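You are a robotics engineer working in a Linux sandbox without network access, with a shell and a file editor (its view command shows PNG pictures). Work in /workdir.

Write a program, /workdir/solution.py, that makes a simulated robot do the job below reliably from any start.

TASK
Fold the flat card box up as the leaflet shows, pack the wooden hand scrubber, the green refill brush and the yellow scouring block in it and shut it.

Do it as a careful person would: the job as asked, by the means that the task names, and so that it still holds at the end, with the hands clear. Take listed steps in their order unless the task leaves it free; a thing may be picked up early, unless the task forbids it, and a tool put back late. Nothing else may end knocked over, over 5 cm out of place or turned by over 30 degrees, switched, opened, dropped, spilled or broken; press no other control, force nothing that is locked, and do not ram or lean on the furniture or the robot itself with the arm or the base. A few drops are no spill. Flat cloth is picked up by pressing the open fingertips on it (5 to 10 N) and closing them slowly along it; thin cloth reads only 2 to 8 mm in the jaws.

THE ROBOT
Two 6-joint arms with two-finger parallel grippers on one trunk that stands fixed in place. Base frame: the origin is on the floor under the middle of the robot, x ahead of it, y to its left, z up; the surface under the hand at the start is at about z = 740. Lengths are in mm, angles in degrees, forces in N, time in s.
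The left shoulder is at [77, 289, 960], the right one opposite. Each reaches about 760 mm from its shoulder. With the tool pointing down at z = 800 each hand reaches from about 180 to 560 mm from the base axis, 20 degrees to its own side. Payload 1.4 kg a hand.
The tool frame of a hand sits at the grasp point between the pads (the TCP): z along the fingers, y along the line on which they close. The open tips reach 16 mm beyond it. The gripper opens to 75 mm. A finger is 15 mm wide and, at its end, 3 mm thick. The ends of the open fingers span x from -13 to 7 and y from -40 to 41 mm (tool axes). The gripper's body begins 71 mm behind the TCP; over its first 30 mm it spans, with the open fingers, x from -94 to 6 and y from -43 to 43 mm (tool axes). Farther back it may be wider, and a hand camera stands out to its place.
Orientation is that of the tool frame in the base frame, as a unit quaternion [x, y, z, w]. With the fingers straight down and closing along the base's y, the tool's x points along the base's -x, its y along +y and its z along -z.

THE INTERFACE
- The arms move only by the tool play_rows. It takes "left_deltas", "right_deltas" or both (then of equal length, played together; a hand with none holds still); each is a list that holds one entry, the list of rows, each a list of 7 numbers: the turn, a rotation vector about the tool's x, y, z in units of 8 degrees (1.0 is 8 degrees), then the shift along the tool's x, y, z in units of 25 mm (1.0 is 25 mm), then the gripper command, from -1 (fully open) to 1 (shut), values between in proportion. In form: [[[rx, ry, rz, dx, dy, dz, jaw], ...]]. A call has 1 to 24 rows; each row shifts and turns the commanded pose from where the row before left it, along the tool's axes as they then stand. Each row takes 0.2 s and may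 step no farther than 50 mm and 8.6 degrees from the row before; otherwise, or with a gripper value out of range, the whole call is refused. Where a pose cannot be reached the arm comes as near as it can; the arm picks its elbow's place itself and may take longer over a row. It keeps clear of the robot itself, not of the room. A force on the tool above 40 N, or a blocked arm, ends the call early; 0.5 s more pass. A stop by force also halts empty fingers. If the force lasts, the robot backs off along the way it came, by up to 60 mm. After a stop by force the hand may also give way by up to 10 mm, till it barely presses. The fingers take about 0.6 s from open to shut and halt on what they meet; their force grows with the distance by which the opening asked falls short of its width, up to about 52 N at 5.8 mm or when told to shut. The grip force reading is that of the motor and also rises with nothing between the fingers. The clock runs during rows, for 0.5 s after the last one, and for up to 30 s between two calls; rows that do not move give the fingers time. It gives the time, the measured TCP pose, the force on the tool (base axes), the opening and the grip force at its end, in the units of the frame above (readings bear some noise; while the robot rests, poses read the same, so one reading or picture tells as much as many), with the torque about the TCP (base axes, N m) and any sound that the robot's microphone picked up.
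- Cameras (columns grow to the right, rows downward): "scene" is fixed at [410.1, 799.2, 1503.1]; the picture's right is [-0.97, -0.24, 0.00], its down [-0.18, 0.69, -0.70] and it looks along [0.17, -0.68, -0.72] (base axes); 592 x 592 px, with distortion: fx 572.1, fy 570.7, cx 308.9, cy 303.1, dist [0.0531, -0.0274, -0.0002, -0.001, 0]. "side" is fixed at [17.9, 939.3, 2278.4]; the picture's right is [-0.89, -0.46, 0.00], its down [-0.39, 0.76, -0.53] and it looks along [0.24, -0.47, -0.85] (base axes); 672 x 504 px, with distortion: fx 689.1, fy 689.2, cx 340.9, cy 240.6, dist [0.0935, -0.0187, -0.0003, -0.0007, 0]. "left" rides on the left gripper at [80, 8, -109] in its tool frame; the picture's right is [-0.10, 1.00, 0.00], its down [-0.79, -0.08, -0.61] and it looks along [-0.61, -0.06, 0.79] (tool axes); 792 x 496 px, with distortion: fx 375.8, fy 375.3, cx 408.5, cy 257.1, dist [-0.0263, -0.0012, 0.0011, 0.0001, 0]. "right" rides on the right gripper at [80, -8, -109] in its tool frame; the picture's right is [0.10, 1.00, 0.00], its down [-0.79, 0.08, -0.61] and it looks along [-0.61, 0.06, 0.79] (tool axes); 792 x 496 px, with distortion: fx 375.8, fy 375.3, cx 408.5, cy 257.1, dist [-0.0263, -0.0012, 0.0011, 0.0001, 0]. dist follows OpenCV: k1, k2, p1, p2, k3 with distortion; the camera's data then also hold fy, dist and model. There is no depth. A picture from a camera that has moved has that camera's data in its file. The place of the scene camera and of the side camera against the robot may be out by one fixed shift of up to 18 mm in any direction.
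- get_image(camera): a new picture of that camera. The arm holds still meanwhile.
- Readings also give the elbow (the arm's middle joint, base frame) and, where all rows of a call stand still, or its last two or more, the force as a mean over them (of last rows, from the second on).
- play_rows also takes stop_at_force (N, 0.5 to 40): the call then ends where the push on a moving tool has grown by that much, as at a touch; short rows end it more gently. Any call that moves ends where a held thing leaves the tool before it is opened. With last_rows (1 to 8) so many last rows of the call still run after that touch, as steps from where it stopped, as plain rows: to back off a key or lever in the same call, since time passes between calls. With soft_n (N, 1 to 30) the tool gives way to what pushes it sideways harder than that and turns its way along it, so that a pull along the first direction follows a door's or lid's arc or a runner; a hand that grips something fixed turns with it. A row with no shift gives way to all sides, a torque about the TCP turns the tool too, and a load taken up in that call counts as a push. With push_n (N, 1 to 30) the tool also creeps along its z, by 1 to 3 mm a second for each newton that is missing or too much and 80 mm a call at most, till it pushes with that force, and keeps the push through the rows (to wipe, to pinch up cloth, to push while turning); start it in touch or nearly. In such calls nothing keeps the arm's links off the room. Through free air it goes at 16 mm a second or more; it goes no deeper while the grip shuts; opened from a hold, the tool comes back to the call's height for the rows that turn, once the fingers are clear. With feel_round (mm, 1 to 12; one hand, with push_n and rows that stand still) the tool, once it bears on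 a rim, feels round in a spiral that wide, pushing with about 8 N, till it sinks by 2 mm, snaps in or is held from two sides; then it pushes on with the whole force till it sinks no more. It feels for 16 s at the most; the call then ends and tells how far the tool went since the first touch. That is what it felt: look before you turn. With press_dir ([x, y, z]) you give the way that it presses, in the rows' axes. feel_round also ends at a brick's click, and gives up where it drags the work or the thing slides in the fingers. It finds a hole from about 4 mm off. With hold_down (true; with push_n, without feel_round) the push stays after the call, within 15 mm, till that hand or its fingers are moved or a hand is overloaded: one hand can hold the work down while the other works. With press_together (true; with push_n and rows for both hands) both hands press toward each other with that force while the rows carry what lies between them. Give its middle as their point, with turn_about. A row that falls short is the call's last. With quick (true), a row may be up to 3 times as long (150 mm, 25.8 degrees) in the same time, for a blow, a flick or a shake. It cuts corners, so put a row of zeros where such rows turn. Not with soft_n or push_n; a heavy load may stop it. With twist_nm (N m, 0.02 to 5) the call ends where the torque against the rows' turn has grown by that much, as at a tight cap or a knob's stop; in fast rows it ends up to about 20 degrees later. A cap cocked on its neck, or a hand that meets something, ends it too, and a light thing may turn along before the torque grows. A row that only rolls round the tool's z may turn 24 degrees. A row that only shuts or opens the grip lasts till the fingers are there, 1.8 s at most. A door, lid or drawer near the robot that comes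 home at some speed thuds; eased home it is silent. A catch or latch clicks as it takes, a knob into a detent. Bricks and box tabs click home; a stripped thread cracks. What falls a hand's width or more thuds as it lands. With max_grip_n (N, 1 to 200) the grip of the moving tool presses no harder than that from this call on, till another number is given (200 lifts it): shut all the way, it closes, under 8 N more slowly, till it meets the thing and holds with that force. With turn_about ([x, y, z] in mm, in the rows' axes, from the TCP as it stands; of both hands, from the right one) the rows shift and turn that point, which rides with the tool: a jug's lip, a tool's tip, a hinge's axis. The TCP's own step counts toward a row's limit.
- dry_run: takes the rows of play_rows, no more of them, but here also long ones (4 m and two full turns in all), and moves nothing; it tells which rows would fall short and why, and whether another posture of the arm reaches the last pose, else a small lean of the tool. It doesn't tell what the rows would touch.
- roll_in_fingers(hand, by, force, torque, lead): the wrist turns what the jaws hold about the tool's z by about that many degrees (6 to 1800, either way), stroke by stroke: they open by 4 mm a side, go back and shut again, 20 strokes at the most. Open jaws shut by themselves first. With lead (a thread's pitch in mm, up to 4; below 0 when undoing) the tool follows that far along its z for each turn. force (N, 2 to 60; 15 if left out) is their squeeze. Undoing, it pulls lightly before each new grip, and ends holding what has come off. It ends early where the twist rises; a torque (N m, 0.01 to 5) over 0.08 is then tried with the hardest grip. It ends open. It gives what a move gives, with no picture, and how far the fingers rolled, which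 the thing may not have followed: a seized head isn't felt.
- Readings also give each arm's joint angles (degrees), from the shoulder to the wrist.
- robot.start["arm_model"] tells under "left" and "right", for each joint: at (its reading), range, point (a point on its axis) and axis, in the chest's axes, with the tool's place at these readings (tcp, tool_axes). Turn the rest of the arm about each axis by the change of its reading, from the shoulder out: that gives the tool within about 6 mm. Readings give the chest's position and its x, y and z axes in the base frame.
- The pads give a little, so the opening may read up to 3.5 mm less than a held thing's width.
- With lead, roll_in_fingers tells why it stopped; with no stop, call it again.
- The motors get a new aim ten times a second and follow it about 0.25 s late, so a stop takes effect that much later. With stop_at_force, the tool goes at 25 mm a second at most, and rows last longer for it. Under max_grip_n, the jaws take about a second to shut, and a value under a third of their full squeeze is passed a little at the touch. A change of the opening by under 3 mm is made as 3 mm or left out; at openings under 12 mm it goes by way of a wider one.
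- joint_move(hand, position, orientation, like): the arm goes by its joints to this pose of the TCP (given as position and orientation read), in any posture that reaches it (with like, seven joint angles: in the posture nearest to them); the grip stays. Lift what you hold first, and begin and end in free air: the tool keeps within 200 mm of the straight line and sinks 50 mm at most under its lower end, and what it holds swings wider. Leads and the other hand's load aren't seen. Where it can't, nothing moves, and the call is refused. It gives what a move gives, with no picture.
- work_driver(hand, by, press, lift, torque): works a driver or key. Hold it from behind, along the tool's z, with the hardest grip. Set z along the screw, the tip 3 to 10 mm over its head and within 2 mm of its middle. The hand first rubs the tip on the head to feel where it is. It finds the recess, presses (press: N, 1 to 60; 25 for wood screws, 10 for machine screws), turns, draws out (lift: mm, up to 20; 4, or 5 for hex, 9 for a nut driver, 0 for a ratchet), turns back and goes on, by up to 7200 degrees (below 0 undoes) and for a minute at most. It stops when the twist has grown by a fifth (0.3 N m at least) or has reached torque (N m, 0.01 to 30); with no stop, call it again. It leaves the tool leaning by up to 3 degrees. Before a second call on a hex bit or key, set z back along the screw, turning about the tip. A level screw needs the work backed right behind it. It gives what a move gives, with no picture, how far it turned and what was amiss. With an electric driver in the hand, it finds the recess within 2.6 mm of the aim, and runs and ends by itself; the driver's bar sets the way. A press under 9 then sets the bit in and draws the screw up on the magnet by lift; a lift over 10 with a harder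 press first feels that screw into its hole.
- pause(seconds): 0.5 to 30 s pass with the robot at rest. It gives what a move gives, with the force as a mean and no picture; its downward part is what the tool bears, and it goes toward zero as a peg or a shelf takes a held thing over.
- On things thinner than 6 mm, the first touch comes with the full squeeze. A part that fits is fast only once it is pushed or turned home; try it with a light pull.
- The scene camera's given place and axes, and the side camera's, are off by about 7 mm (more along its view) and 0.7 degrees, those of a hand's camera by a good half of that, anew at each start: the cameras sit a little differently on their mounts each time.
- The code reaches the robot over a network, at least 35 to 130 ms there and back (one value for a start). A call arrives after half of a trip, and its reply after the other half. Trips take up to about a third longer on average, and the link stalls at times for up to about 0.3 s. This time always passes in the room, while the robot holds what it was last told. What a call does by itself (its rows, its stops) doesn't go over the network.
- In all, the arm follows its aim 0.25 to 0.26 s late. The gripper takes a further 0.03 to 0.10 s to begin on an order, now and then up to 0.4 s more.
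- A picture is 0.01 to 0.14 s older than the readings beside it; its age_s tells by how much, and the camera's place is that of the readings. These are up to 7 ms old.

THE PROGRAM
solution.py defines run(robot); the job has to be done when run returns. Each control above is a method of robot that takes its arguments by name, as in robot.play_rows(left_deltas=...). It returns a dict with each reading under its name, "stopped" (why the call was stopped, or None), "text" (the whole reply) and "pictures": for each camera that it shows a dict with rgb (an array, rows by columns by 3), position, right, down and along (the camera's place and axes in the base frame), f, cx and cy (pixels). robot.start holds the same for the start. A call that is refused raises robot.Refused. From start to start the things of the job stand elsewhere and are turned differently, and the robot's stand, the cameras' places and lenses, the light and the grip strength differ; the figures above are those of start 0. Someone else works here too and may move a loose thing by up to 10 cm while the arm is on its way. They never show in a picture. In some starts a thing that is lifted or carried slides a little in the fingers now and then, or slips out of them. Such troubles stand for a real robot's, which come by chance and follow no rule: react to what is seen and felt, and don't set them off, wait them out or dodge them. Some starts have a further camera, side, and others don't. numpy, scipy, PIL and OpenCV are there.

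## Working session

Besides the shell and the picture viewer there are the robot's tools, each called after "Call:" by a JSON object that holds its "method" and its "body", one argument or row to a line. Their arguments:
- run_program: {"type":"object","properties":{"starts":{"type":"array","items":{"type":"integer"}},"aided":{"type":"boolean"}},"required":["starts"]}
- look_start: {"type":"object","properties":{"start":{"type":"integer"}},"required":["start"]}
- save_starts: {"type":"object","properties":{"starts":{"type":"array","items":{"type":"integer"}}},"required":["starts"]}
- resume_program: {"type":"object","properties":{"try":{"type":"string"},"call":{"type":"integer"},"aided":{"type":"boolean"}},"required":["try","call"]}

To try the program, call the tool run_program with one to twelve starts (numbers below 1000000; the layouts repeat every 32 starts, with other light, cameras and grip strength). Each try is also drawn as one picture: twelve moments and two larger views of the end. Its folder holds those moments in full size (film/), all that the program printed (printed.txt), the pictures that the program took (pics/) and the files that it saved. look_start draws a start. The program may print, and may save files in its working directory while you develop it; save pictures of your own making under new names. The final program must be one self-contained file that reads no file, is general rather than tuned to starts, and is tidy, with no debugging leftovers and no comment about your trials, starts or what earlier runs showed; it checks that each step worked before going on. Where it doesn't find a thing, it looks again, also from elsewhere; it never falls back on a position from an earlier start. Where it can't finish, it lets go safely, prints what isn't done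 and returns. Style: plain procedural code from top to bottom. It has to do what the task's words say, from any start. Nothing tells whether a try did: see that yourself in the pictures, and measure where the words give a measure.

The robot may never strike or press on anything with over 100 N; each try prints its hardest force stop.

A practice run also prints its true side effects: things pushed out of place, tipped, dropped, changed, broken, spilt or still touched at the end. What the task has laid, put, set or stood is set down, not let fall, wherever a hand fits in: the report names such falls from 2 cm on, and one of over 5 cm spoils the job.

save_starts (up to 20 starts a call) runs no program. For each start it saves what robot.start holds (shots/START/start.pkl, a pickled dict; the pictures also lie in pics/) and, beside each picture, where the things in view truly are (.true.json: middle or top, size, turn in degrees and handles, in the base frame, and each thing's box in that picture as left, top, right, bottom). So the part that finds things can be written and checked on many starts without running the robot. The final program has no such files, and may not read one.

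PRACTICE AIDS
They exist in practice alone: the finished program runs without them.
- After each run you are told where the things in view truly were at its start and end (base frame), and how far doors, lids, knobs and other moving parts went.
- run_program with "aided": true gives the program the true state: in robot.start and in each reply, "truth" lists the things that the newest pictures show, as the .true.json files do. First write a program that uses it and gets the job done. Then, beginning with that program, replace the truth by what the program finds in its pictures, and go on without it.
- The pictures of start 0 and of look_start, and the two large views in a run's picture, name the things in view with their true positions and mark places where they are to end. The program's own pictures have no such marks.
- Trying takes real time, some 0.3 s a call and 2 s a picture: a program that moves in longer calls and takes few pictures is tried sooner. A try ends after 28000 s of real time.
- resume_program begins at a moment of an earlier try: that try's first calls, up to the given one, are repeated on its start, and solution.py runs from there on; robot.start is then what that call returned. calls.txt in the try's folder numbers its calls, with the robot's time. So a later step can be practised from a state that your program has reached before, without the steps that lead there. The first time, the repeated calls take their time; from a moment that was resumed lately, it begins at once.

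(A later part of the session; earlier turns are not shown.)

```bash
cd /workdir/dev && cat d_fold.py
```

```text
# ---------------------------------------------------------------- planning a stroke

def leaning(P):
    """Tool orientations from rows of (lean toward x, lean toward y, roll): where the wrist goes."""
    return turn(vec(-P[..., 1], P[..., 0], 0)) @ rz(P[..., 2]) @ DOWN


def backed(T, distance):
    return T @ shift([0, 0, -distance])


def plan_stroke(h, poses, gaps, boxes, low, high, cost, skip=(), other=None):
    """The best parameters of a stroke. poses(P) gives the tool's pose at each of the box's states."""
    def score(P):
        T = poses(P[:, None])
        q = joints(h, T)
        jumps = np.abs(np.diff(q, axis=1)).max((1, 2)) > 120
        return (merit(q, clearance(h, q, gaps, boxes, other, skip, False), 5).min(1) - cost(P) - 3 * jumps
                + merit(joints(h, backed(T[:, [0, -1]], 50)), 99).min(1) / 2)

    return search(score, low, high)


def swept_balls(h, poses, gap, force=(0, 0, 0)):
    """The room that an arm takes in these poses, and where it is commanded to be to push with this force."""
    q = joints(h, poses).reshape(-1, 6)
    middles, radii = arm_balls(h, np.vstack([q, q + load_for(h, q, force)]), gap)
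    return middles.reshape(-1, 3), np.tile(radii, len(middles))


def join(*balls):
    return [np.concatenate(b) for b in zip(*balls)]


def plan_hold(h, other, boxes, low, high, aim=(0, 0), height=CARD):
    """A pose in which the shut fingertips press the card down, clear of the other arm and of the panels."""
    flat = lying() if height == CARD else FRONT

    def poses(P):
        return blank_pose() @ shift(vec(P[..., 3], P[..., 4], height)) @ leaning(P) @ shift(-TIP)

    def score(P):
        T = poses(P)
        q = joints(h, T)
        every = np.repeat(q[:, None], np.broadcast(*boxes.values()).size, 1)
        tips = np.repeat(apply(T, TIP)[:, None, None], every.shape[1], 1)
        clear = np.minimum(clearance(h, every, 0, boxes, tips=False), box_distance(tips, boxes, flat)[..., 0] - 6).min(1)
        pressed = q + load_for(h, q, -24 * UP)
        middles, radii = arm_balls(h, np.array([q, pressed]), 0)
        clear = np.minimum(clear, (plate_distance(middles) - radii).min((0, 2)) + 5)
        apart = (arm_distance(middles, other) - radii).min((0, 2))
        J = np.swapaxes(jacobian(h, q, TIP), -1, -2)
        friction = norm(norm(np.linalg.pinv(J)[:, :3] * STIFFNESS * FRICTION))
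        return (merit(q, np.minimum(clear, apart / 2)) + merit(joints(h, backed(T, 70)), 99) + merit(pressed, 99) / 2
                - friction / 25 + .25 + np.minimum(apart / 60 - 1, 0) / 3
                - (norm(P[:, :2]) / 100)**2 - (norm(P[:, 3:] - aim) / 300)**2)

    best, value = search(score, (-50, -50, -180, *low), (50, 50, 180, *high))
    print('hold', h, best.round(), round(value, 2))
    return poses(best), value


def hold(h, T, against=(0, 0, 0), force=20):
    travel(h, joints(h, backed(T, 70)), 0)
    go(h, backed(T, 6), exact=True)
    q = joints(h, T)
    load = load_for(h, q, -force * UP)
    felt = np.linalg.solve(jacobian(h, q, TIP).T, STIFFNESS * (load + np.clip(load, -FRICTION, FRICTION)))[:3]
    go(h, T, step=2, force=-force * min(1, 25 / norm(felt)) * UP)
    if norm(against):
        follow(h, [q], load=S[h]['load'] + load_for(h, q, against))
    hand, share = S[h], min(1, 28 / norm(S['reply'][h + '_wrist_force']))
    send(h, [hand['q'] + share * (hand['command'] - hand['q'])] * 2)
    S[h]['holds'] = T


def let_go(h):
    T = S[h].pop('holds')
    go(h, shift(4 * UP) @ T, step=2)
    go(h, backed(T, 70))


def ease_off(h, poses, gaps=None):
    follow(h, joints(h, poses), gaps, np.linspace(S[h]['load'], 0, len(poses) + 1)[1:])


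def pusher(name, points, tilt, lean, flip, reach):
    """Poses in which the jaws close across a panel's crease and a fingertip is at the points. The wrist tilts
    outward and leans along the crease; reach is the fingertip's distance outward from the middle of the jaws."""
    out, sign = outward(name), np.where(flip > 0, 1, -1)
    R = rz(atand(out[1], out[0])) @ ry(tilt) @ rx(lean) @ rz(-90 * sign) @ DOWN
    return shift(points) @ R @ shift(-TIP - vec(0, sign * reach, 0))


def outward(name):
    return (blank_pose() @ CREASES[name])[:3, 0]


def bear(h, T, finger, out, push):
    """Sets a fingertip on the table outside its place in pose T and pushes it inward. Gives the table's felt height."""
    go(h, shift(5 * out + 5 * UP) @ T, exact=True)
    q = joints(h, shift(5 * out - 1.5 * UP) @ T)
    follow(h, [q], load=load_for(h, q, -3 * UP, finger))
    felt = shift((apply(true_pose(h), finger) - apply(T, finger)) * UP)
    show('table', h, None, finger, take=False)
    q = joints(h, felt @ T)
    follow(h, [q, q], load=load_for(h, q, -push * out - [[2], [1]] * UP, finger), tail=1)
    show('bears', h, None, finger, take=False)
    return felt


def pry(h, name, P, edge, pushes):
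    """Raises a flat panel's edge along these points: the outer finger bears on it and takes it along by friction."""
    out = outward(name)
    poses = pusher(name, edge, P[0], P[1], P[2], 37.5)
    finger = TIP + [0, 37.5 * np.sign(out @ poses[0][:3, 1]), 0]
    travel(h, joints(h, shift(5 * out + 45 * UP) @ poses[0]), 75)
    poses = bear(h, poses[0], finger, out, pushes[0]) @ poses
    q = joints(h, np.concatenate([poses[1:], shift(np.outer([0, 10, 20, 30], out)) @ poses[-1]]))
    follow(h, q, load=load_for(h, q, -np.r_[pushes[1:], pushes[-1] / 2, 0, 0, 0][:, None] * out, finger))
    show('off', h, h, finger)


def pushed_angle(name, T, gap):
    """The angle to which the fingertips, at pose T, push a panel from its outer face; gap's sign picks the finger."""
    X = apply(inv(hinge(name)) @ T, [(x, gap / 2 + y * np.sign(gap), 15.5) for x in (-4.2, 6.8) for y in (0, 2.4)])
    return ((atand(X[:, 2], X[:, 0]) + 90) % 360 - 90 + atand(CARD / 2, norm(X[:, ::2]))).max()


# ---------------------------------------------------------------- the sides and the lid's wings

FLAPS = {}  # width, middle of the straight edge, room along it, where the other hand may hold
for hand_name in HANDS:
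    near, far = sorted((-55 * SIDE[hand_name], 15 * SIDE[hand_name]))
    FLAPS[hand_name + ' side'] = 53.5, 0, 25, (near, -55), (far, 55), (0, 0)
    FLAPS[hand_name + ' lid wing'] = 45, -212 * SIDE[hand_name], 12, (near, 165), (far, 255), (0, 212)


def side_poses(name, P, a):
    """The parameters: tilt while prying, lean, which finger, place along the crease, tilt while pushing."""
    points = face(name, state({name: a}), FLAPS[name][0] + np.interp(a, [0, 45], [-4, -12.5]), P[..., 3], .5)
    points[..., 2] = np.maximum(points[..., 2], TABLE + 1.5)
    return pusher(name, points, P[..., 4], P[..., 1], P[..., 2], 17)


def plan_side(h, name):
    width, middle, room, *holding = FLAPS[name]
    a = np.array([0, 40, 0, 90, 155.])
    boxes = state({name: a})

    def poses(P):
        edge = face(name, state({name: a[:2]}), width, P[..., 3])
        return np.concatenate([pusher(name, edge, P[..., 0], P[..., 1], P[..., 2], 37.5), side_poses(name, P, a[2:])], -3)

    P, value = plan_stroke(h, poses, [75, 75, 34, 34, 34], boxes, (6, -15, -1, middle - room, 25),
                           (16, 15, 1, middle + room, 45),
                           lambda P: (((P - [8, 0, 0, middle, 38]) / [30, 50, 99, 100, 50])**2).sum(1))
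    out = outward(name)
    work = join(swept_balls(h, poses(P)[:2], 75, -12 * out), swept_balls(h, poses(P)[3:], 34, -5 * out - 6 * UP))
    T, held = plan_hold(OTHER[h], work, state({name: a[[0, 3, 4]]}), *holding)
    print(name, h, P.round(), round(value, 2))
    return value + held, h, P, T


def fold_side(h, name, P, goal):
    finger, out, felt = TIP + [0, 17 * np.sign(P[2]), 0], outward(name), np.eye(4)
    if S['box'][name] < 4:
        pry(h, name, P, face(name, state({name: np.linspace(0, 44, 8)}), FLAPS[name][0], P[3]), np.full(8, 10.))
    if S['box'][name] < 35:
        start = shift(4 * out) @ side_poses(name, P, 0)
        travel(h, joints(h, shift(15 * out + 25 * UP) @ start), 34)
        felt = bear(h, start, finger, out, 5)
    else:
        aim = S['box'][name] - 22
        travel(h, joints(h, backed(side_poses(name, P, aim), 50)), 34)
        go(h, side_poses(name, P, aim), exact=True)
    show('under', h, h, finger, take=False)
    force = 3
    for _ in range(24):
        aim = pushed_angle(name, inv(felt) @ true_pose(h), 2 * finger[1])
        print(' [%.0f %.1fN r%.0f]' % (aim, force, norm(apply(inv(hinge(name)) @ inv(felt) @ true_pose(h), finger)[::2])), end='')
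        if aim > goal - 2:
            break
        a = aim + min(goal - aim, 18) * np.array([1, 2, 3]) / 3
        ways = plane(name, state({name: a + np.interp(a, [0, 45], [40, 0])}))[:, :3, 2]
        force = push(h, felt @ side_poses(name, P, a), ways, force, point=finger)
    show('over', h, h, finger, take=False)
    ease_off(h, side_poses(name, P, np.linspace(aim, 70, 9)))
    set_gap(h, 60)
    go(h, backed(true_pose(h), 50))
    S['box'][name] = 85


# ---------------------------------------------------------------- the ears

def ear_poses(name, P, a):
    """The shut fingertips go round low down. The parameters are the tool's leans and roll, at 0 and at 155."""
    low = apply(inv(CREASES[name]) @ CREASES[PANELS[name][0]], [6, 0, 0])[1]
    points = face(name, state({name: a}), 47, low, 4)
    points[..., 2] = TABLE + 8
    late = np.clip(np.asarray(a) / 155, 0, 1)[..., None]
    return shift(points) @ leaning(P[..., :3] * (1 - late) + (P[..., 3:] + P[..., :3] * [0, 0, 1]) * late) @ shift(-TIP)


def plan_ear(h, name):
    """The fingers must meet the ear at its lower edge: higher up they would push the side over instead."""
    a = np.array([-30, 0, 30, 55, 110, 155.])
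    planes = plane(name, state({name: a}))
    x0, x1, thick = finger_section(-29)
    corners = [(x, y, -29) for x in (x0, x1) for y in (-thick, thick)]

    def cost(P):
        spare = -apply(inv(planes) @ ear_poses(name, P[:, None], a), corners)[..., 2].max(2)
        return np.maximum([4, 11, 10, 5, -8, -2] - spare, 0).max(1) / 10 + ((P / [120, 120, 999, 90, 90, 400])**2).sum(1)

    P, value = plan_stroke(h, lambda P: ear_poses(name, P, a), 0, None, (-45, -45, -180, -40, -40, -120),
                           (45, 45, 180, 40, 40, 120), cost, [name])
    work = swept_balls(h, ear_poses(name, P, a), 0, 4 * planes[:, :3, 2])
    T, held = plan_hold(OTHER[h], work, state({name: a[1::2]}), (-70, -120), (70, 160))
    print(name, h, P.round(), round(value, 2))
    return value + held, h, P, T


def fold_ear(h, name, P, goal):
    a = np.linspace(S['box'][name] - 20, goal, 31)
    path = ear_poses(name, P, a)
    travel(h, joints(h, backed(path[0], 60)), 0)
    go(h, path[0], exact=True)
    ways, force = plane(name, state({name: a + 10}))[:, :3, 2], 0
    for i in range(1, 31, 5):
        force = push(h, path[i:i + 5], ways[i:i + 5], force, most=6)
    show('over', h, h, take=False)
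    ease_off(h, ear_poses(name, P, np.linspace(goal, 60, 14)))
    go(h, backed(true_pose(h), 60))
    S['box'][name] = 83


# ---------------------------------------------------------------- the front wall

ROLL = np.array([  # front wall, both creases of its top, fingertip from the inner wall's crease, tilt, opening
    (0, 0, 42, 44, 0), (20, 6, 36, 44, 0), (45, 14, 32, 40, 0), (75, 14, 30, 35, 24), (90, 24, 31, 35, 52),
    (90, 55, 33, 42, 55), (90, 80, 35, 36, 53), (90, 105, 36, 25, 48), (90, 130, 37, 10, 38), (90, 150, 38, 0, 27)], float)
FRONT = ('front wall', 'wall top', 'inner wall')


def roll_state(k):
    wall, top, radius, tilt, gap = [np.interp(k, np.arange(len(ROLL)), column) for column in ROLL.T]
    wall = np.maximum(wall, S['box']['front wall'] - 8)
    top = np.maximum(top, S['box']['wall top'] + S['box']['inner wall'] + np.minimum(top, 16))
    return state(dict(zip(FRONT, (wall, top / 2, top / 2)))), radius, tilt, gap


def roll_poses(P, k):
    """The inner finger pushes the inner wall up and over, while the outer one comes to back the front wall.
    The parameters: tilt while prying, lean, which finger, place along the crease."""
    box, radius, tilt, gap = roll_state(k)
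    points = face('inner wall', box, radius, P[..., 3], 1.5)
    points[..., 2] = np.maximum(points[..., 2], TABLE + 4)
    return pusher('front wall', points, tilt, P[..., 1], P[..., 2], -gap / 2)


def plan_front(h, name):
    k = np.array([0, 0, 2, 4, 6, 9])

    def poses(P):
        edge = face(name, state({name: [0]}), 110.7, P[..., 3])
        return np.concatenate([pusher(name, edge, P[..., 0], P[..., 1], P[..., 2], 37.5), roll_poses(P, k[1:])], -3)

    P, value = plan_stroke(h, poses, [75, *ROLL[k[1:], 4]], roll_state(k)[0], (6, -12, -1, -18), (16, 12, 1, 18),
                           lambda P: (((P - [8, 0, 0, 0]) / [30, 40, 99, 60])**2).sum(1), FRONT)
    work = swept_balls(h, poses(P), 50, -5 * outward(name) - 2 * UP)
    T, held = plan_hold(OTHER[h], work, roll_state(k[1::2])[0], (-70, 0), (70, 55), (0, 15))
    print(name, h, P.round(), round(value, 2))
    return value + held, h, P, T


def fold_front(h, name, P, _):
    a = np.linspace(0, 22, 13)
    pry(h, name, P, face('inner wall', state(dict.fromkeys(FRONT, a)), 50.7, P[3]), np.interp(a, [2, 10], [10, 8]))
    start = shift(15 * outward(name)) @ roll_poses(P, 0)
    go(h, backed(start, 50), gap=0)
    go(h, start, exact=True)
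    go(h, roll_poses(P, 0), step=5)
    show('under', h, h, take=False)
    for k in range(len(ROLL) - 1):
        steps = k + np.arange(1, 7) / 6
        force = servo(h, roll_poses(P, steps), roll_state(steps)[3], most=9)
        show('k%d %.0fN gap %.0f' % (k + 1, force, S['reply'][h + '_finger_gap']), h, h, take=False)
    low = pusher(name, face(name, state({name: 90}), 9, P[3], -5), 0, P[1], P[2], 0)
    for gap in (27, 22, 26, 20):
        q = joints(h, low)
        here = (true_pose(h) - low)[2, 3]
        follow(h, [q] * 3, [gap], load_for(h, q, -min(max(20 - .6 * here, 4), 12) * UP))
        show('down %d' % gap, h, h, take=False)
    follow(h, joints(h, true_pose(h)[None]))
    set_gap(h, 0)
    show('squeezed gap %.1f' % S['reply'][h + '_finger_gap'], h, h, take=False)
    set_gap(h, 30)
    go(h, backed(true_pose(h), 60))


# ---------------------------------------------------------------- moving a panel, or the box, in a pinch

def pinch_poses(name, boxes, P):
    """The fingers on both faces of a panel. The parameters: the tips' distance from its crease, their place along
    the crease, the tool's lean along it, and which way round the hand is."""
    return (plane(name, boxes) @ shift(vec(P[..., 0], P[..., 1], 0)) @ rz(P[..., 2] - 90) @ rx(90)
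            @ rz(180 * (P[..., 3] > 0)) @ shift(-TIP))


def plan_pinch(h, name, changes, radius, room=45, lean=55, other=None):
    boxes = stages(changes, np.r_[0, np.linspace(0, len(changes), 3 * len(changes) + 1)])
    gaps = np.r_[40, np.full(3 * len(changes) + 1, 3)]
    P, value = plan_stroke(h, lambda P: pinch_poses(name, boxes, P), gaps, boxes, (radius, -room, -lean, -1),
                           (radius, room, lean, 1), lambda P: (P[:, 1] / 150)**2 + (P[:, 2] / 120)**2, [name], other)
    print('pinch', h, name, P.round(), round(value, 2))
    return value, h, name, P


def pinch(h, T, gap=40):
    travel(h, joints(h, backed(T, 55)), gap)
    go(h, T, exact=True)
    set_gap(h, 0)
    print('gap', S['reply'][h + '_finger_gap'])


def unpinch(h, gap=30):
    follow(h, joints(h, true_pose(h)[None]))
    set_gap(h, gap)
    go(h, backed(true_pose(h), 55))


def lead(h, name, P, changes, most=6):
    """Takes the pinched panel through these changes of the box."""
    for change in changes:
        ends = pinch_poses(name, stages([change], [0, 1]), P)
        n = int(max(norm((ends[1] - ends[0])[:3, 3]) / 9, norm(turn_of(inv(ends[0]) @ ends[1])) / 3.5)) + 2
        path = pinch_poses(name, stages([change], np.arange(1, n + 1) / n), P)
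        for part in np.array_split(path, n // 8 + 1):
            force = servo(h, part, most=most, gain=.6)
            show('lead %.0fN' % force, h, h, take=False)
        S['box'].update(change)


def carry(changes, hands=HANDS, walls=('left side', 'right side')):
    _, h, name, P = max(plan_pinch(h, name, changes, 30) for h in hands for name in walls)
    pinch(h, pinch_poses(name, S['box'], P))
    lead(h, name, P, changes)
    unpinch(h)
    park(h)


# ---------------------------------------------------------------- the lid

CREASING = [{'back wall': 45, 'lid': 25}, {'lid': 58}, {'back wall': 38, 'lid': 15, 'lid flap': 95}]


def plan_flap(h, name):
    value, _, _, P = plan_pinch(h, name, CREASING, 18, 30, 40)
    boxes = stages(CREASING, np.arange(0, 3.1, .5))
    T, held = plan_hold(OTHER[h], swept_balls(h, pinch_poses(name, boxes, P), 20), boxes, (-50, -40), (50, 30))
    return value + held, h, P, T


def fold_flap(h, name, P, _):
    pinch(h, pinch_poses(name, S['box'], P))
    lead(h, name, P, CREASING + [{'back wall': 45, 'lid': 25, 'lid flap': 50}])
    unpinch(h)
```

```bash
cd /workdir/dev && cat e_pack.py f_shut.py ex.py e25.py b.sh off.py harness.py mock.py draw.py
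```

```text
# ---------------------------------------------------------------- packing

ITEMS = {  # length, width, place and turn in the box
    'wooden hand scrubber': (80, 32, (35, -20, CARD), 0), 'green refill brush': (49, 49, (26, 33, CARD), 0),
    'yellow scouring block': (75, 45, (-41, 4, CARD), 90)}
ITEM_HEIGHT = 20


def item_poses(name, P):
    """The grasp where the item lies and where it is to go. The parameters: the tool's lean along the item and
    its roll at either place, which for an item that is not round is one of two."""
    length, width, place, yaw = ITEMS[name]
    rolls = P[..., 1:] if length == width else 180. * (np.abs(P[..., 1:]) > 90)
    grasp = shift((7 + np.abs(P[..., :1]) / 12) * UP) @ ry(P[..., 0]) @ DOWN @ shift(-TIP + [0, 0, 3])
    return S[name] @ rz(rolls[..., 0]) @ grasp, blank_pose() @ shift(place) @ rz(yaw + rolls[..., 1]) @ grasp


def plan_item(h, name):
    def poses(P):
        take, put = item_poses(name, P)
        return np.concatenate([take, shift(80 * UP) @ take, shift(80 * UP) @ put, put], -3)

    P, value = plan_stroke(h, poses, ITEMS[name][1] + np.array([24, 0, 0, 10]), None, (-45, -180, -180), (45, 180, 180),
                           lambda P: (P[:, 0] / 80)**2)
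    print(name, h, P.round(), round(value, 2))
    return value, h, P


def pack(name):
    _, h, P = max((plan_item(h, name) for h in HANDS), key=lambda plan: plan[0])
    take, put = item_poses(name, P)
    width = ITEMS[name][1]
    travel(h, joints(h, shift(60 * UP) @ take), min(width + 28, 75))
    go(h, shift(25 * UP) @ take, exact=True)
    go(h, take, exact=True)
    set_gap(h, 0, 15)
    set_gap(h, 0, 15)
    show('grip %.1f %.0fN' % (S['reply'][h + '_finger_gap'], S['reply'][h + '_gripper_force']), h, h, take=False)
    go(h, shift(80 * UP) @ take)
    travel(h, joints(h, shift(80 * UP) @ put))
    go(h, shift(70 * UP) @ put, exact=True)
    go(h, shift(5 * UP) @ put, exact=True)
    go(h, put, step=2, force=-2.5 * UP)
    show('put %.1f' % S['reply'][h + '_finger_gap'], h, h, take=False)
    go(h, true_pose(h))
    set_gap(h, width + 14)
    go(h, shift(80 * UP) @ put)
    show('left', h, h)
    t = S['truth'].get(name); print(t and (apply(inv(blank_pose()), t['centre']), t['yaw'], t['tilt']))


# ---------------------------------------------------------------- shutting the lid

ASTRIDE = 56  # opening with one fingertip on the lid and one behind the back wall
SHUTTING = [{'back wall': 90, 'lid': 45}, {'lid': 62}, {'lid flap': 80}, {'lid': 64, 'lid flap': 106}, {'lid': 76}, {'lid': 90, 'lid flap': 90}]


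def astride_poses(P, k):
    """The parameters: lean along the crease, which finger, place along the crease."""
    box = stages(SHUTTING, k)
    tilt = np.degrees(np.arccos(np.clip((1 + 50 * sind(box['lid'])) / (ASTRIDE + 1.2), 0, 1)))
    tilt = np.where(np.asarray(k) < 2, np.interp(k, [0, 2], [55, 38]), tilt)
    return pusher('lid', face('lid', box, 50, P[..., 2], .5), tilt, P[..., 0], P[..., 1], -ASTRIDE / 2 - 1.2)


def tuck_poses(P, k):
    """The parameters: lean along the crease, which way round the hand is, place along the crease, tilt."""
    points = face('lid flap', stages(SHUTTING, k), 28, P[..., 2], np.interp(k, [2, 4], [1, 2.4]))
    return pusher('lid', points, P[..., 3], P[..., 0], P[..., 1], 0)


def plan_shut(h):
    k = np.array([0, 1, 2, 5.])
    P, value = plan_stroke(h, lambda P: astride_poses(P, k), ASTRIDE, stages(SHUTTING, k), (-20, -1, -15), (20, 1, 15),
                           lambda P: (P[:, 0] / 40)**2 + (P[:, 2] / 60)**2)
    work = swept_balls(h, astride_poses(P, k), ASTRIDE, -8 * outward('lid') - 5 * UP)
    late = np.array([2, 3, 4, 5.])
    Q, tuck = plan_stroke(OTHER[h], lambda Q: tuck_poses(Q, late), 0, stages(SHUTTING, late), (-30, -1, -15, -50), (30, 1, 15, -20),
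                          lambda Q: (Q[:, 0] / 60)**2 + (Q[:, 2] / 60)**2 + ((Q[:, 3] + 30) / 60)**2, other=work)
    T, held = plan_hold(OTHER[h], work, stages(SHUTTING, [0, 1, 1.5, 2]), (-10, -86), (10, -86), (0, -86), 0)
    print('shut', h, P.round(), round(value, 2), Q.round(), round(tuck, 2))
    return value + tuck + held, h, P, Q, T


def lower_lid(h, P):
    finger = TIP - [0, (ASTRIDE / 2 + 1.2) * np.sign(P[1]), 0]
    start = astride_poses(P, 0)
    behind = shift(-15 * plane('lid')[:3, 2]) @ start
    travel(h, joints(h, backed(behind, 40)), ASTRIDE)
    go(h, behind, exact=True)
    go(h, start, step=5)
    force = 1
    for k in np.linspace(0, 2, 25)[1:].reshape(-1, 4):
        force = push(h, astride_poses(P, k), plane('lid', stages(SHUTTING, k))[:, :3, 2], force, most=9, point=finger)
        show('k%.1f %.1fN' % (k[-1], force), h, 'side', finger, take=False)
    return force


def tuck_flap(h, P, Q):
    g, out = OTHER[h], outward('lid')
    finger = TIP - [0, (ASTRIDE / 2 + 1.2) * np.sign(P[1]), 0]
    start = tuck_poses(Q, 2)
    travel(g, joints(g, backed(start, 50)), 0)
    go(g, backed(start, 5), exact=True)
    force, (backing, _) = 0, split_load(h, S[h]['q'], S[h]['load'], finger)
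    for k in np.linspace(2, 5, 37)[1:].reshape(-1, 3):
        slid = shift(out * (out @ (apply(true_pose(h), finger) - apply(astride_poses(P, k[0]), finger))))
        ways = -plane('lid', stages(SHUTTING, k))[:, :3, 0]
        before, force = force, push(g, slid @ tuck_poses(Q, k), ways, force, most=11)
        path = joints(h, astride_poses(P, k))
        backing = backing - (force - before) * (ways[-1] @ out) * out
        follow(h, path, load=load_for(h, path, backing, finger), tail=1)
        give = np.radians(jacobian(h, path[-1], finger)[:3] @ load_for(h, path[-1], np.eye(3), finger).T)
        backing = backing + .5 * np.linalg.solve(give, lag(h, path[-1], finger))
        show('k%.2f %.1fN' % (k[-1], force), g, g, take=False)
        show('   back %s' % (blank_pose()[:3, :3].T @ backing), h, None, finger)

def step(plan, act, name, goal, hands=HANDS, **k):
    _, h, P, T = max((plan(h, name, **k) for h in hands), key=lambda p: p[0])
    print('==', name, h, round(_, 2))
    hold(OTHER[h], T, outward(name) * 2.5 * (name in FLAPS)); show('held', cam=OTHER[h]); act(h, name, P, goal); show('done', h, h)
    park(h); let_go(OTHER[h]); park(OTHER[h])


def run(robot):
    restore(robot, '051_start12/ck_tucked.pkl')
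    h, P, Q = S['plan']; g = OTHER[h]; out = outward('lid')
    finger = TIP - [0, (ASTRIDE / 2 + 1.2) * np.sign(P[1]), 0]
    backing, _ = split_load(h, S[h]['q'], S[h]['load'], finger)
    path = joints(h, astride_poses(P, np.array([5.1, 5.2])))
    follow(h, path, load=load_for(h, path, -5 * UP - 2 * out, finger)); show('pressing', h, g, finger, take=False)
    go(g, shift(-10 * out + 10 * UP) @ true_pose(g), step=4); show('released', g, g, take=False)
    go(g, shift(70 * UP) @ true_pose(g))
    force = 5
    for k in np.linspace(5.2, 6, 9)[1:].reshape(-1, 2):
        force = push(h, astride_poses(P, k), plane('lid', stages(SHUTTING, k))[:, :3, 2], force, most=12, point=finger)
        show('k%.1f %.1fN' % (k[-1], force), h, g, finger, take=False)
    T = pusher('lid', face('lid', stages(SHUTTING, 6), 120, 0), -8, Q[0], Q[1], 0)
    go(g, shift(35 * UP) @ T); 
    for f in (3, 8, 15):
        go(g, T, step=4, force=-f * UP); show('press %d' % f, g, g, take=False)
    go(h, backed(true_pose(h), 50)); show('left off', g, g, take=False)
    go(g, shift(50 * UP) @ T, step=5); show('off', g, g, take=False)
    park(h); park(g)
    for i in range(3):
        robot.pause(seconds=20); show('later', cam='side')
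    checkpoint('shut')
#!/bin/bash
./mk.sh a_geom.py b_move.py c_model.py d_fold.py e_pack.py f_shut.py harness.py ex.py $1
import pickle,sys,time
exec(''.join(open('/workdir/dev/'+f).read() for f in ('a_geom.py','b_move.py','c_model.py','d_fold.py','e_pack.py','f_shut.py','g_see.py','h_start.py','i_items.py','draw.py')))
np.set_printoptions(suppress=True,precision=1,linewidth=200)
for h in HANDS: S[h]=dict(cal=np.zeros(12),q=np.array([-30,0,95,70,90,0.]),gap=0,load=np.zeros(6))
S['box']=dict(x=400.,y=105.,yaw=-95.,tip=0.,**{n:0. for n in PANELS if n!='base'})
TRAY={**{n:90. for n in PANELS if 'side' in n or 'ear' in n},'front wall':90,'wall top':85,'inner wall':94}

import os, pickle, time, builtins
np.set_printoptions(suppress=True, linewidth=200, precision=1)
MOCK = os.getcwd() == '/tmp/mock'; T0 = time.time(); TRUTH = {}; COUNT = [0]
def debug(*a, **k):
    if MOCK: return builtins.print(*a, **k)
    with open('log.txt', 'a') as f: builtins.print(*a, **k, file=f)
def print(*a): debug('PRINT', *a)
def debug_reply():
    r = S['reply']
    if r.get('heard') or r['stopped'] or 'out of reach' in r['text']:
        debug('  ODD', r.get('heard'), r['stopped'], [l[:150] for l in r['text'].split('\n') if 'out of reach' in l])
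def take_picture(camera):
    g = S['robot'].get_image(camera=camera); listen(g)
    if TRUTH.get('t') != S['reply']['t']: TRUTH.clear()
    TRUTH.update({t['name']: t for t in g.get('truth', [])}, t=S['reply']['t'])
    return g['pictures'][camera]
def saved(): return {k: v for k, v in S.items() if k not in ('robot', 'reply')}
def checkpoint(name):
    r = S['robot'].pause(seconds=.5); read(r)
    pickle.dump(saved(), open(f'ck_{name}.pkl', 'wb')); debug('CHECKPOINT', name, r['t'], 'real %.0f' % (time.time() - T0))
def restore(robot, path):
    S.update(pickle.load(open('/workdir/runs/' + path, 'rb'))); S['robot'] = robot
    if MOCK: robot.mock_sync(S)
    read(robot.start)
SHORT = {'left side':'LS','right side':'RS','left front ear':'LF','right front ear':'RF','left back ear':'LB','right back ear':'RB','front wall':'FW','wall top':'WT','inner wall':'IW','back wall':'BW','lid':'LID','lid flap':'FL','left lid wing':'LW','right lid wing':'RW'}
def true_box(T, box):
    now = {n: T['flat card box ' + n]['now'] for n in SHORT if 'flat card box ' + n in T}
    seen = {n: T[k]['centre'] for n in PANELS for k in ['flat card box' + (' ' + n) * (n != 'base')] if k in T}
    if len(seen) < 3: return None, now
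    K = PLACE + ('tip',) * bool(box['tip']); x0 = np.array([box[k] for k in K], float)
    def f(x):
        Ps = panel_poses({**box, **now, **dict(zip(K, x))})
        return np.concatenate([apply(Ps[n], [*(np.min(PANELS[n][3], 0) + np.max(PANELS[n][3], 0)) / 2, 1.5]) - c for n, c in seen.items()] + [(x - x0) * .01])
    return dict(zip(K, least_squares(f, x0, loss='soft_l1').x)), now
def debug_box(tag, box, angles=True):
    p, now = true_box(TRUTH, box)
    o = '  #%d %s at %.0f %.0f %.0f' % (COUNT[0], tag, *[box[k] for k in PLACE])
    if p: o += ' err %s' % np.array([box[k] - p[k] for k in p])
    if angles: o += ' ' + ' '.join('%s=%.0f' % (SHORT[n], box[n]) + ('(%.0f)' % now[n] if n in now and abs(now[n] - box[n]) > 2.5 else '') for n in SHORT if abs(box[n]) > .5 or abs(now.get(n, 0)) > 2.5)
    debug(o)
def debug_views(views, worked):
    COUNT[0] += 1
    if MOCK: return
    V = [dict({k: x for k, x in v.items() if k not in ('rgb', 'light', 'warm', 'tone', 'open')}, png=cv2.imencode('.png', v['rgb'])[1]) for v in views]
    pickle.dump(dict(S={k: v for k, v in saved().items() if k != 'clutter'}, views=V, worked=worked, truth=dict(TRUTH)), open('v%03d.pkl' % COUNT[0], 'wb'))
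def show(tag, h=None, tip=TIP, cam=None):
    o = '    ' + tag
    if cam and not MOCK:
        pic = take_picture(cam); COUNT[0] += 1
        cv2.imwrite('s%03d_%s.png' % (COUNT[0], tag.split()[0]), pic['rgb'][..., ::-1])
        p, now = true_box(TRUTH, S['box'])
        if p: o += ' err %s' % np.array([S['box'][k] - p[k] for k in p])
        o += ' ' + ' '.join('%s=%.0f' % (SHORT[n], v) for n, v in now.items() if abs(v - S['box'][n]) > 2.5)
    if h: o += ' tip %s F %s' % (apply(inv(blank_pose()) @ true_pose(h), tip).round(1), (blank_pose()[:3, :3].T @ np.array(S['reply'][h + '_wrist_force'])).round(0))
    debug(o)
import sys,pickle,os,numpy as np
from scipy.spatial.transform import Rotation as Rot
class Mock:
    class Refused(Exception): pass
    def __init__(s,n,g):
        s.g=g; s.start=pickle.load(open(f'/workdir/shots/{n}/start.pkl','rb')); s.r=dict(s.start); s.n=0; s.rows=0
        from vlib import truth
        s.T=list(truth(n).values()); s.start['truth']=s.T; s.c={}
        for h in g['HANDS']:
            s.c[h]=g['shift'](s.r[h+'_position']); s.c[h][:3,:3]=Rot.from_quat(s.r[h+'_orientation']).as_matrix()
        s.q={h:g['ik'](h,s.c[h]) for h in s.c}
    def play_rows(s,**k):
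        g=s.g; s.r=dict(s.r); s.n+=1; s.r['stopped']=None
        for h in s.c:
            for row in k.get(h+'_deltas',[[]])[0]:
                row=np.array(row); s.rows+=1; assert np.linalg.norm(row[3:6])<=2 and np.linalg.norm(row[:3])*8<=8.6 and abs(row[6])<=1
                s.c[h]=s.c[h]@g['shift'](row[3:6]*25)@g['turn'](row[:3]*8); q=g['ik'](h,s.c[h])
                if g['margin'](q)<0.01: print('MOCK: limit',h,q.round())
                s.q[h]=np.clip(s.q[h],q-g['FRICTION'],q+g['FRICTION']); s.r[h+'_finger_gap']=(1-row[6])*37.5
            T=g['fk'](h,s.q[h])
            s.r[h+'_position']=list(T[:3,3]);s.r[h+'_orientation']=list(Rot.from_matrix(T[:3,:3]).as_quat());s.r[h+'_joint angles']=list(np.insert(s.q[h],2,0))
        return s.r
    def mock_sync(s,S):
        for h in s.c: s.c[h]=s.g['fk'](h,S[h]['command']); s.q[h]=S[h]['q']
        s.start=s.play_rows()
    def joint_move(s,**k): return s.r
    def pause(s,seconds): return s.r
    def get_image(s,camera): return dict(pictures=s.start['pictures'],truth=s.T)
if __name__=='__main__':
    os.makedirs('/tmp/mock',exist_ok=True); os.chdir('/tmp/mock'); os.system('rm -f s*.png'); g={}; exec(open('/workdir/solution.py').read(),g); m=Mock(int(sys.argv[1]),g); g['run'](m); print('calls',m.n,'rows',m.rows)
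def overlay(view,box,pose=None):
    v=dict(view,pose=view['pose'] if pose is None else pose)
    im=(255*(v['rgb'][...,::-1]/255.)**.75).astype(np.uint8); im[v['open']<.5]//=2; im=np.ascontiguousarray(im)
    _,_,X,ac,outer=box_edges(v,box)
    for p,o in zip(pixels(v,X),outer): cv2.circle(im,(int(p[0]*8),int(p[1]*8)),10,(0,0,255) if o else (255,255,0),-1,cv2.LINE_AA,3)
    return im
def sheet(ims,cols=3,w=600,path='/tmp/a.png'):
    ims=[cv2.resize(i,(w,int(i.shape[0]*w/i.shape[1])),interpolation=cv2.INTER_AREA) for i in ims]
    h=max(i.shape[0] for i in ims); W=np.zeros((h*((len(ims)+cols-1)//cols),w*min(cols,len(ims)),3),np.uint8)
    for k,im in enumerate(ims): W[k//cols*h:k//cols*h+im.shape[0],k%cols*w:k%cols*w+w]=im
    cv2.imwrite(path,W)
```

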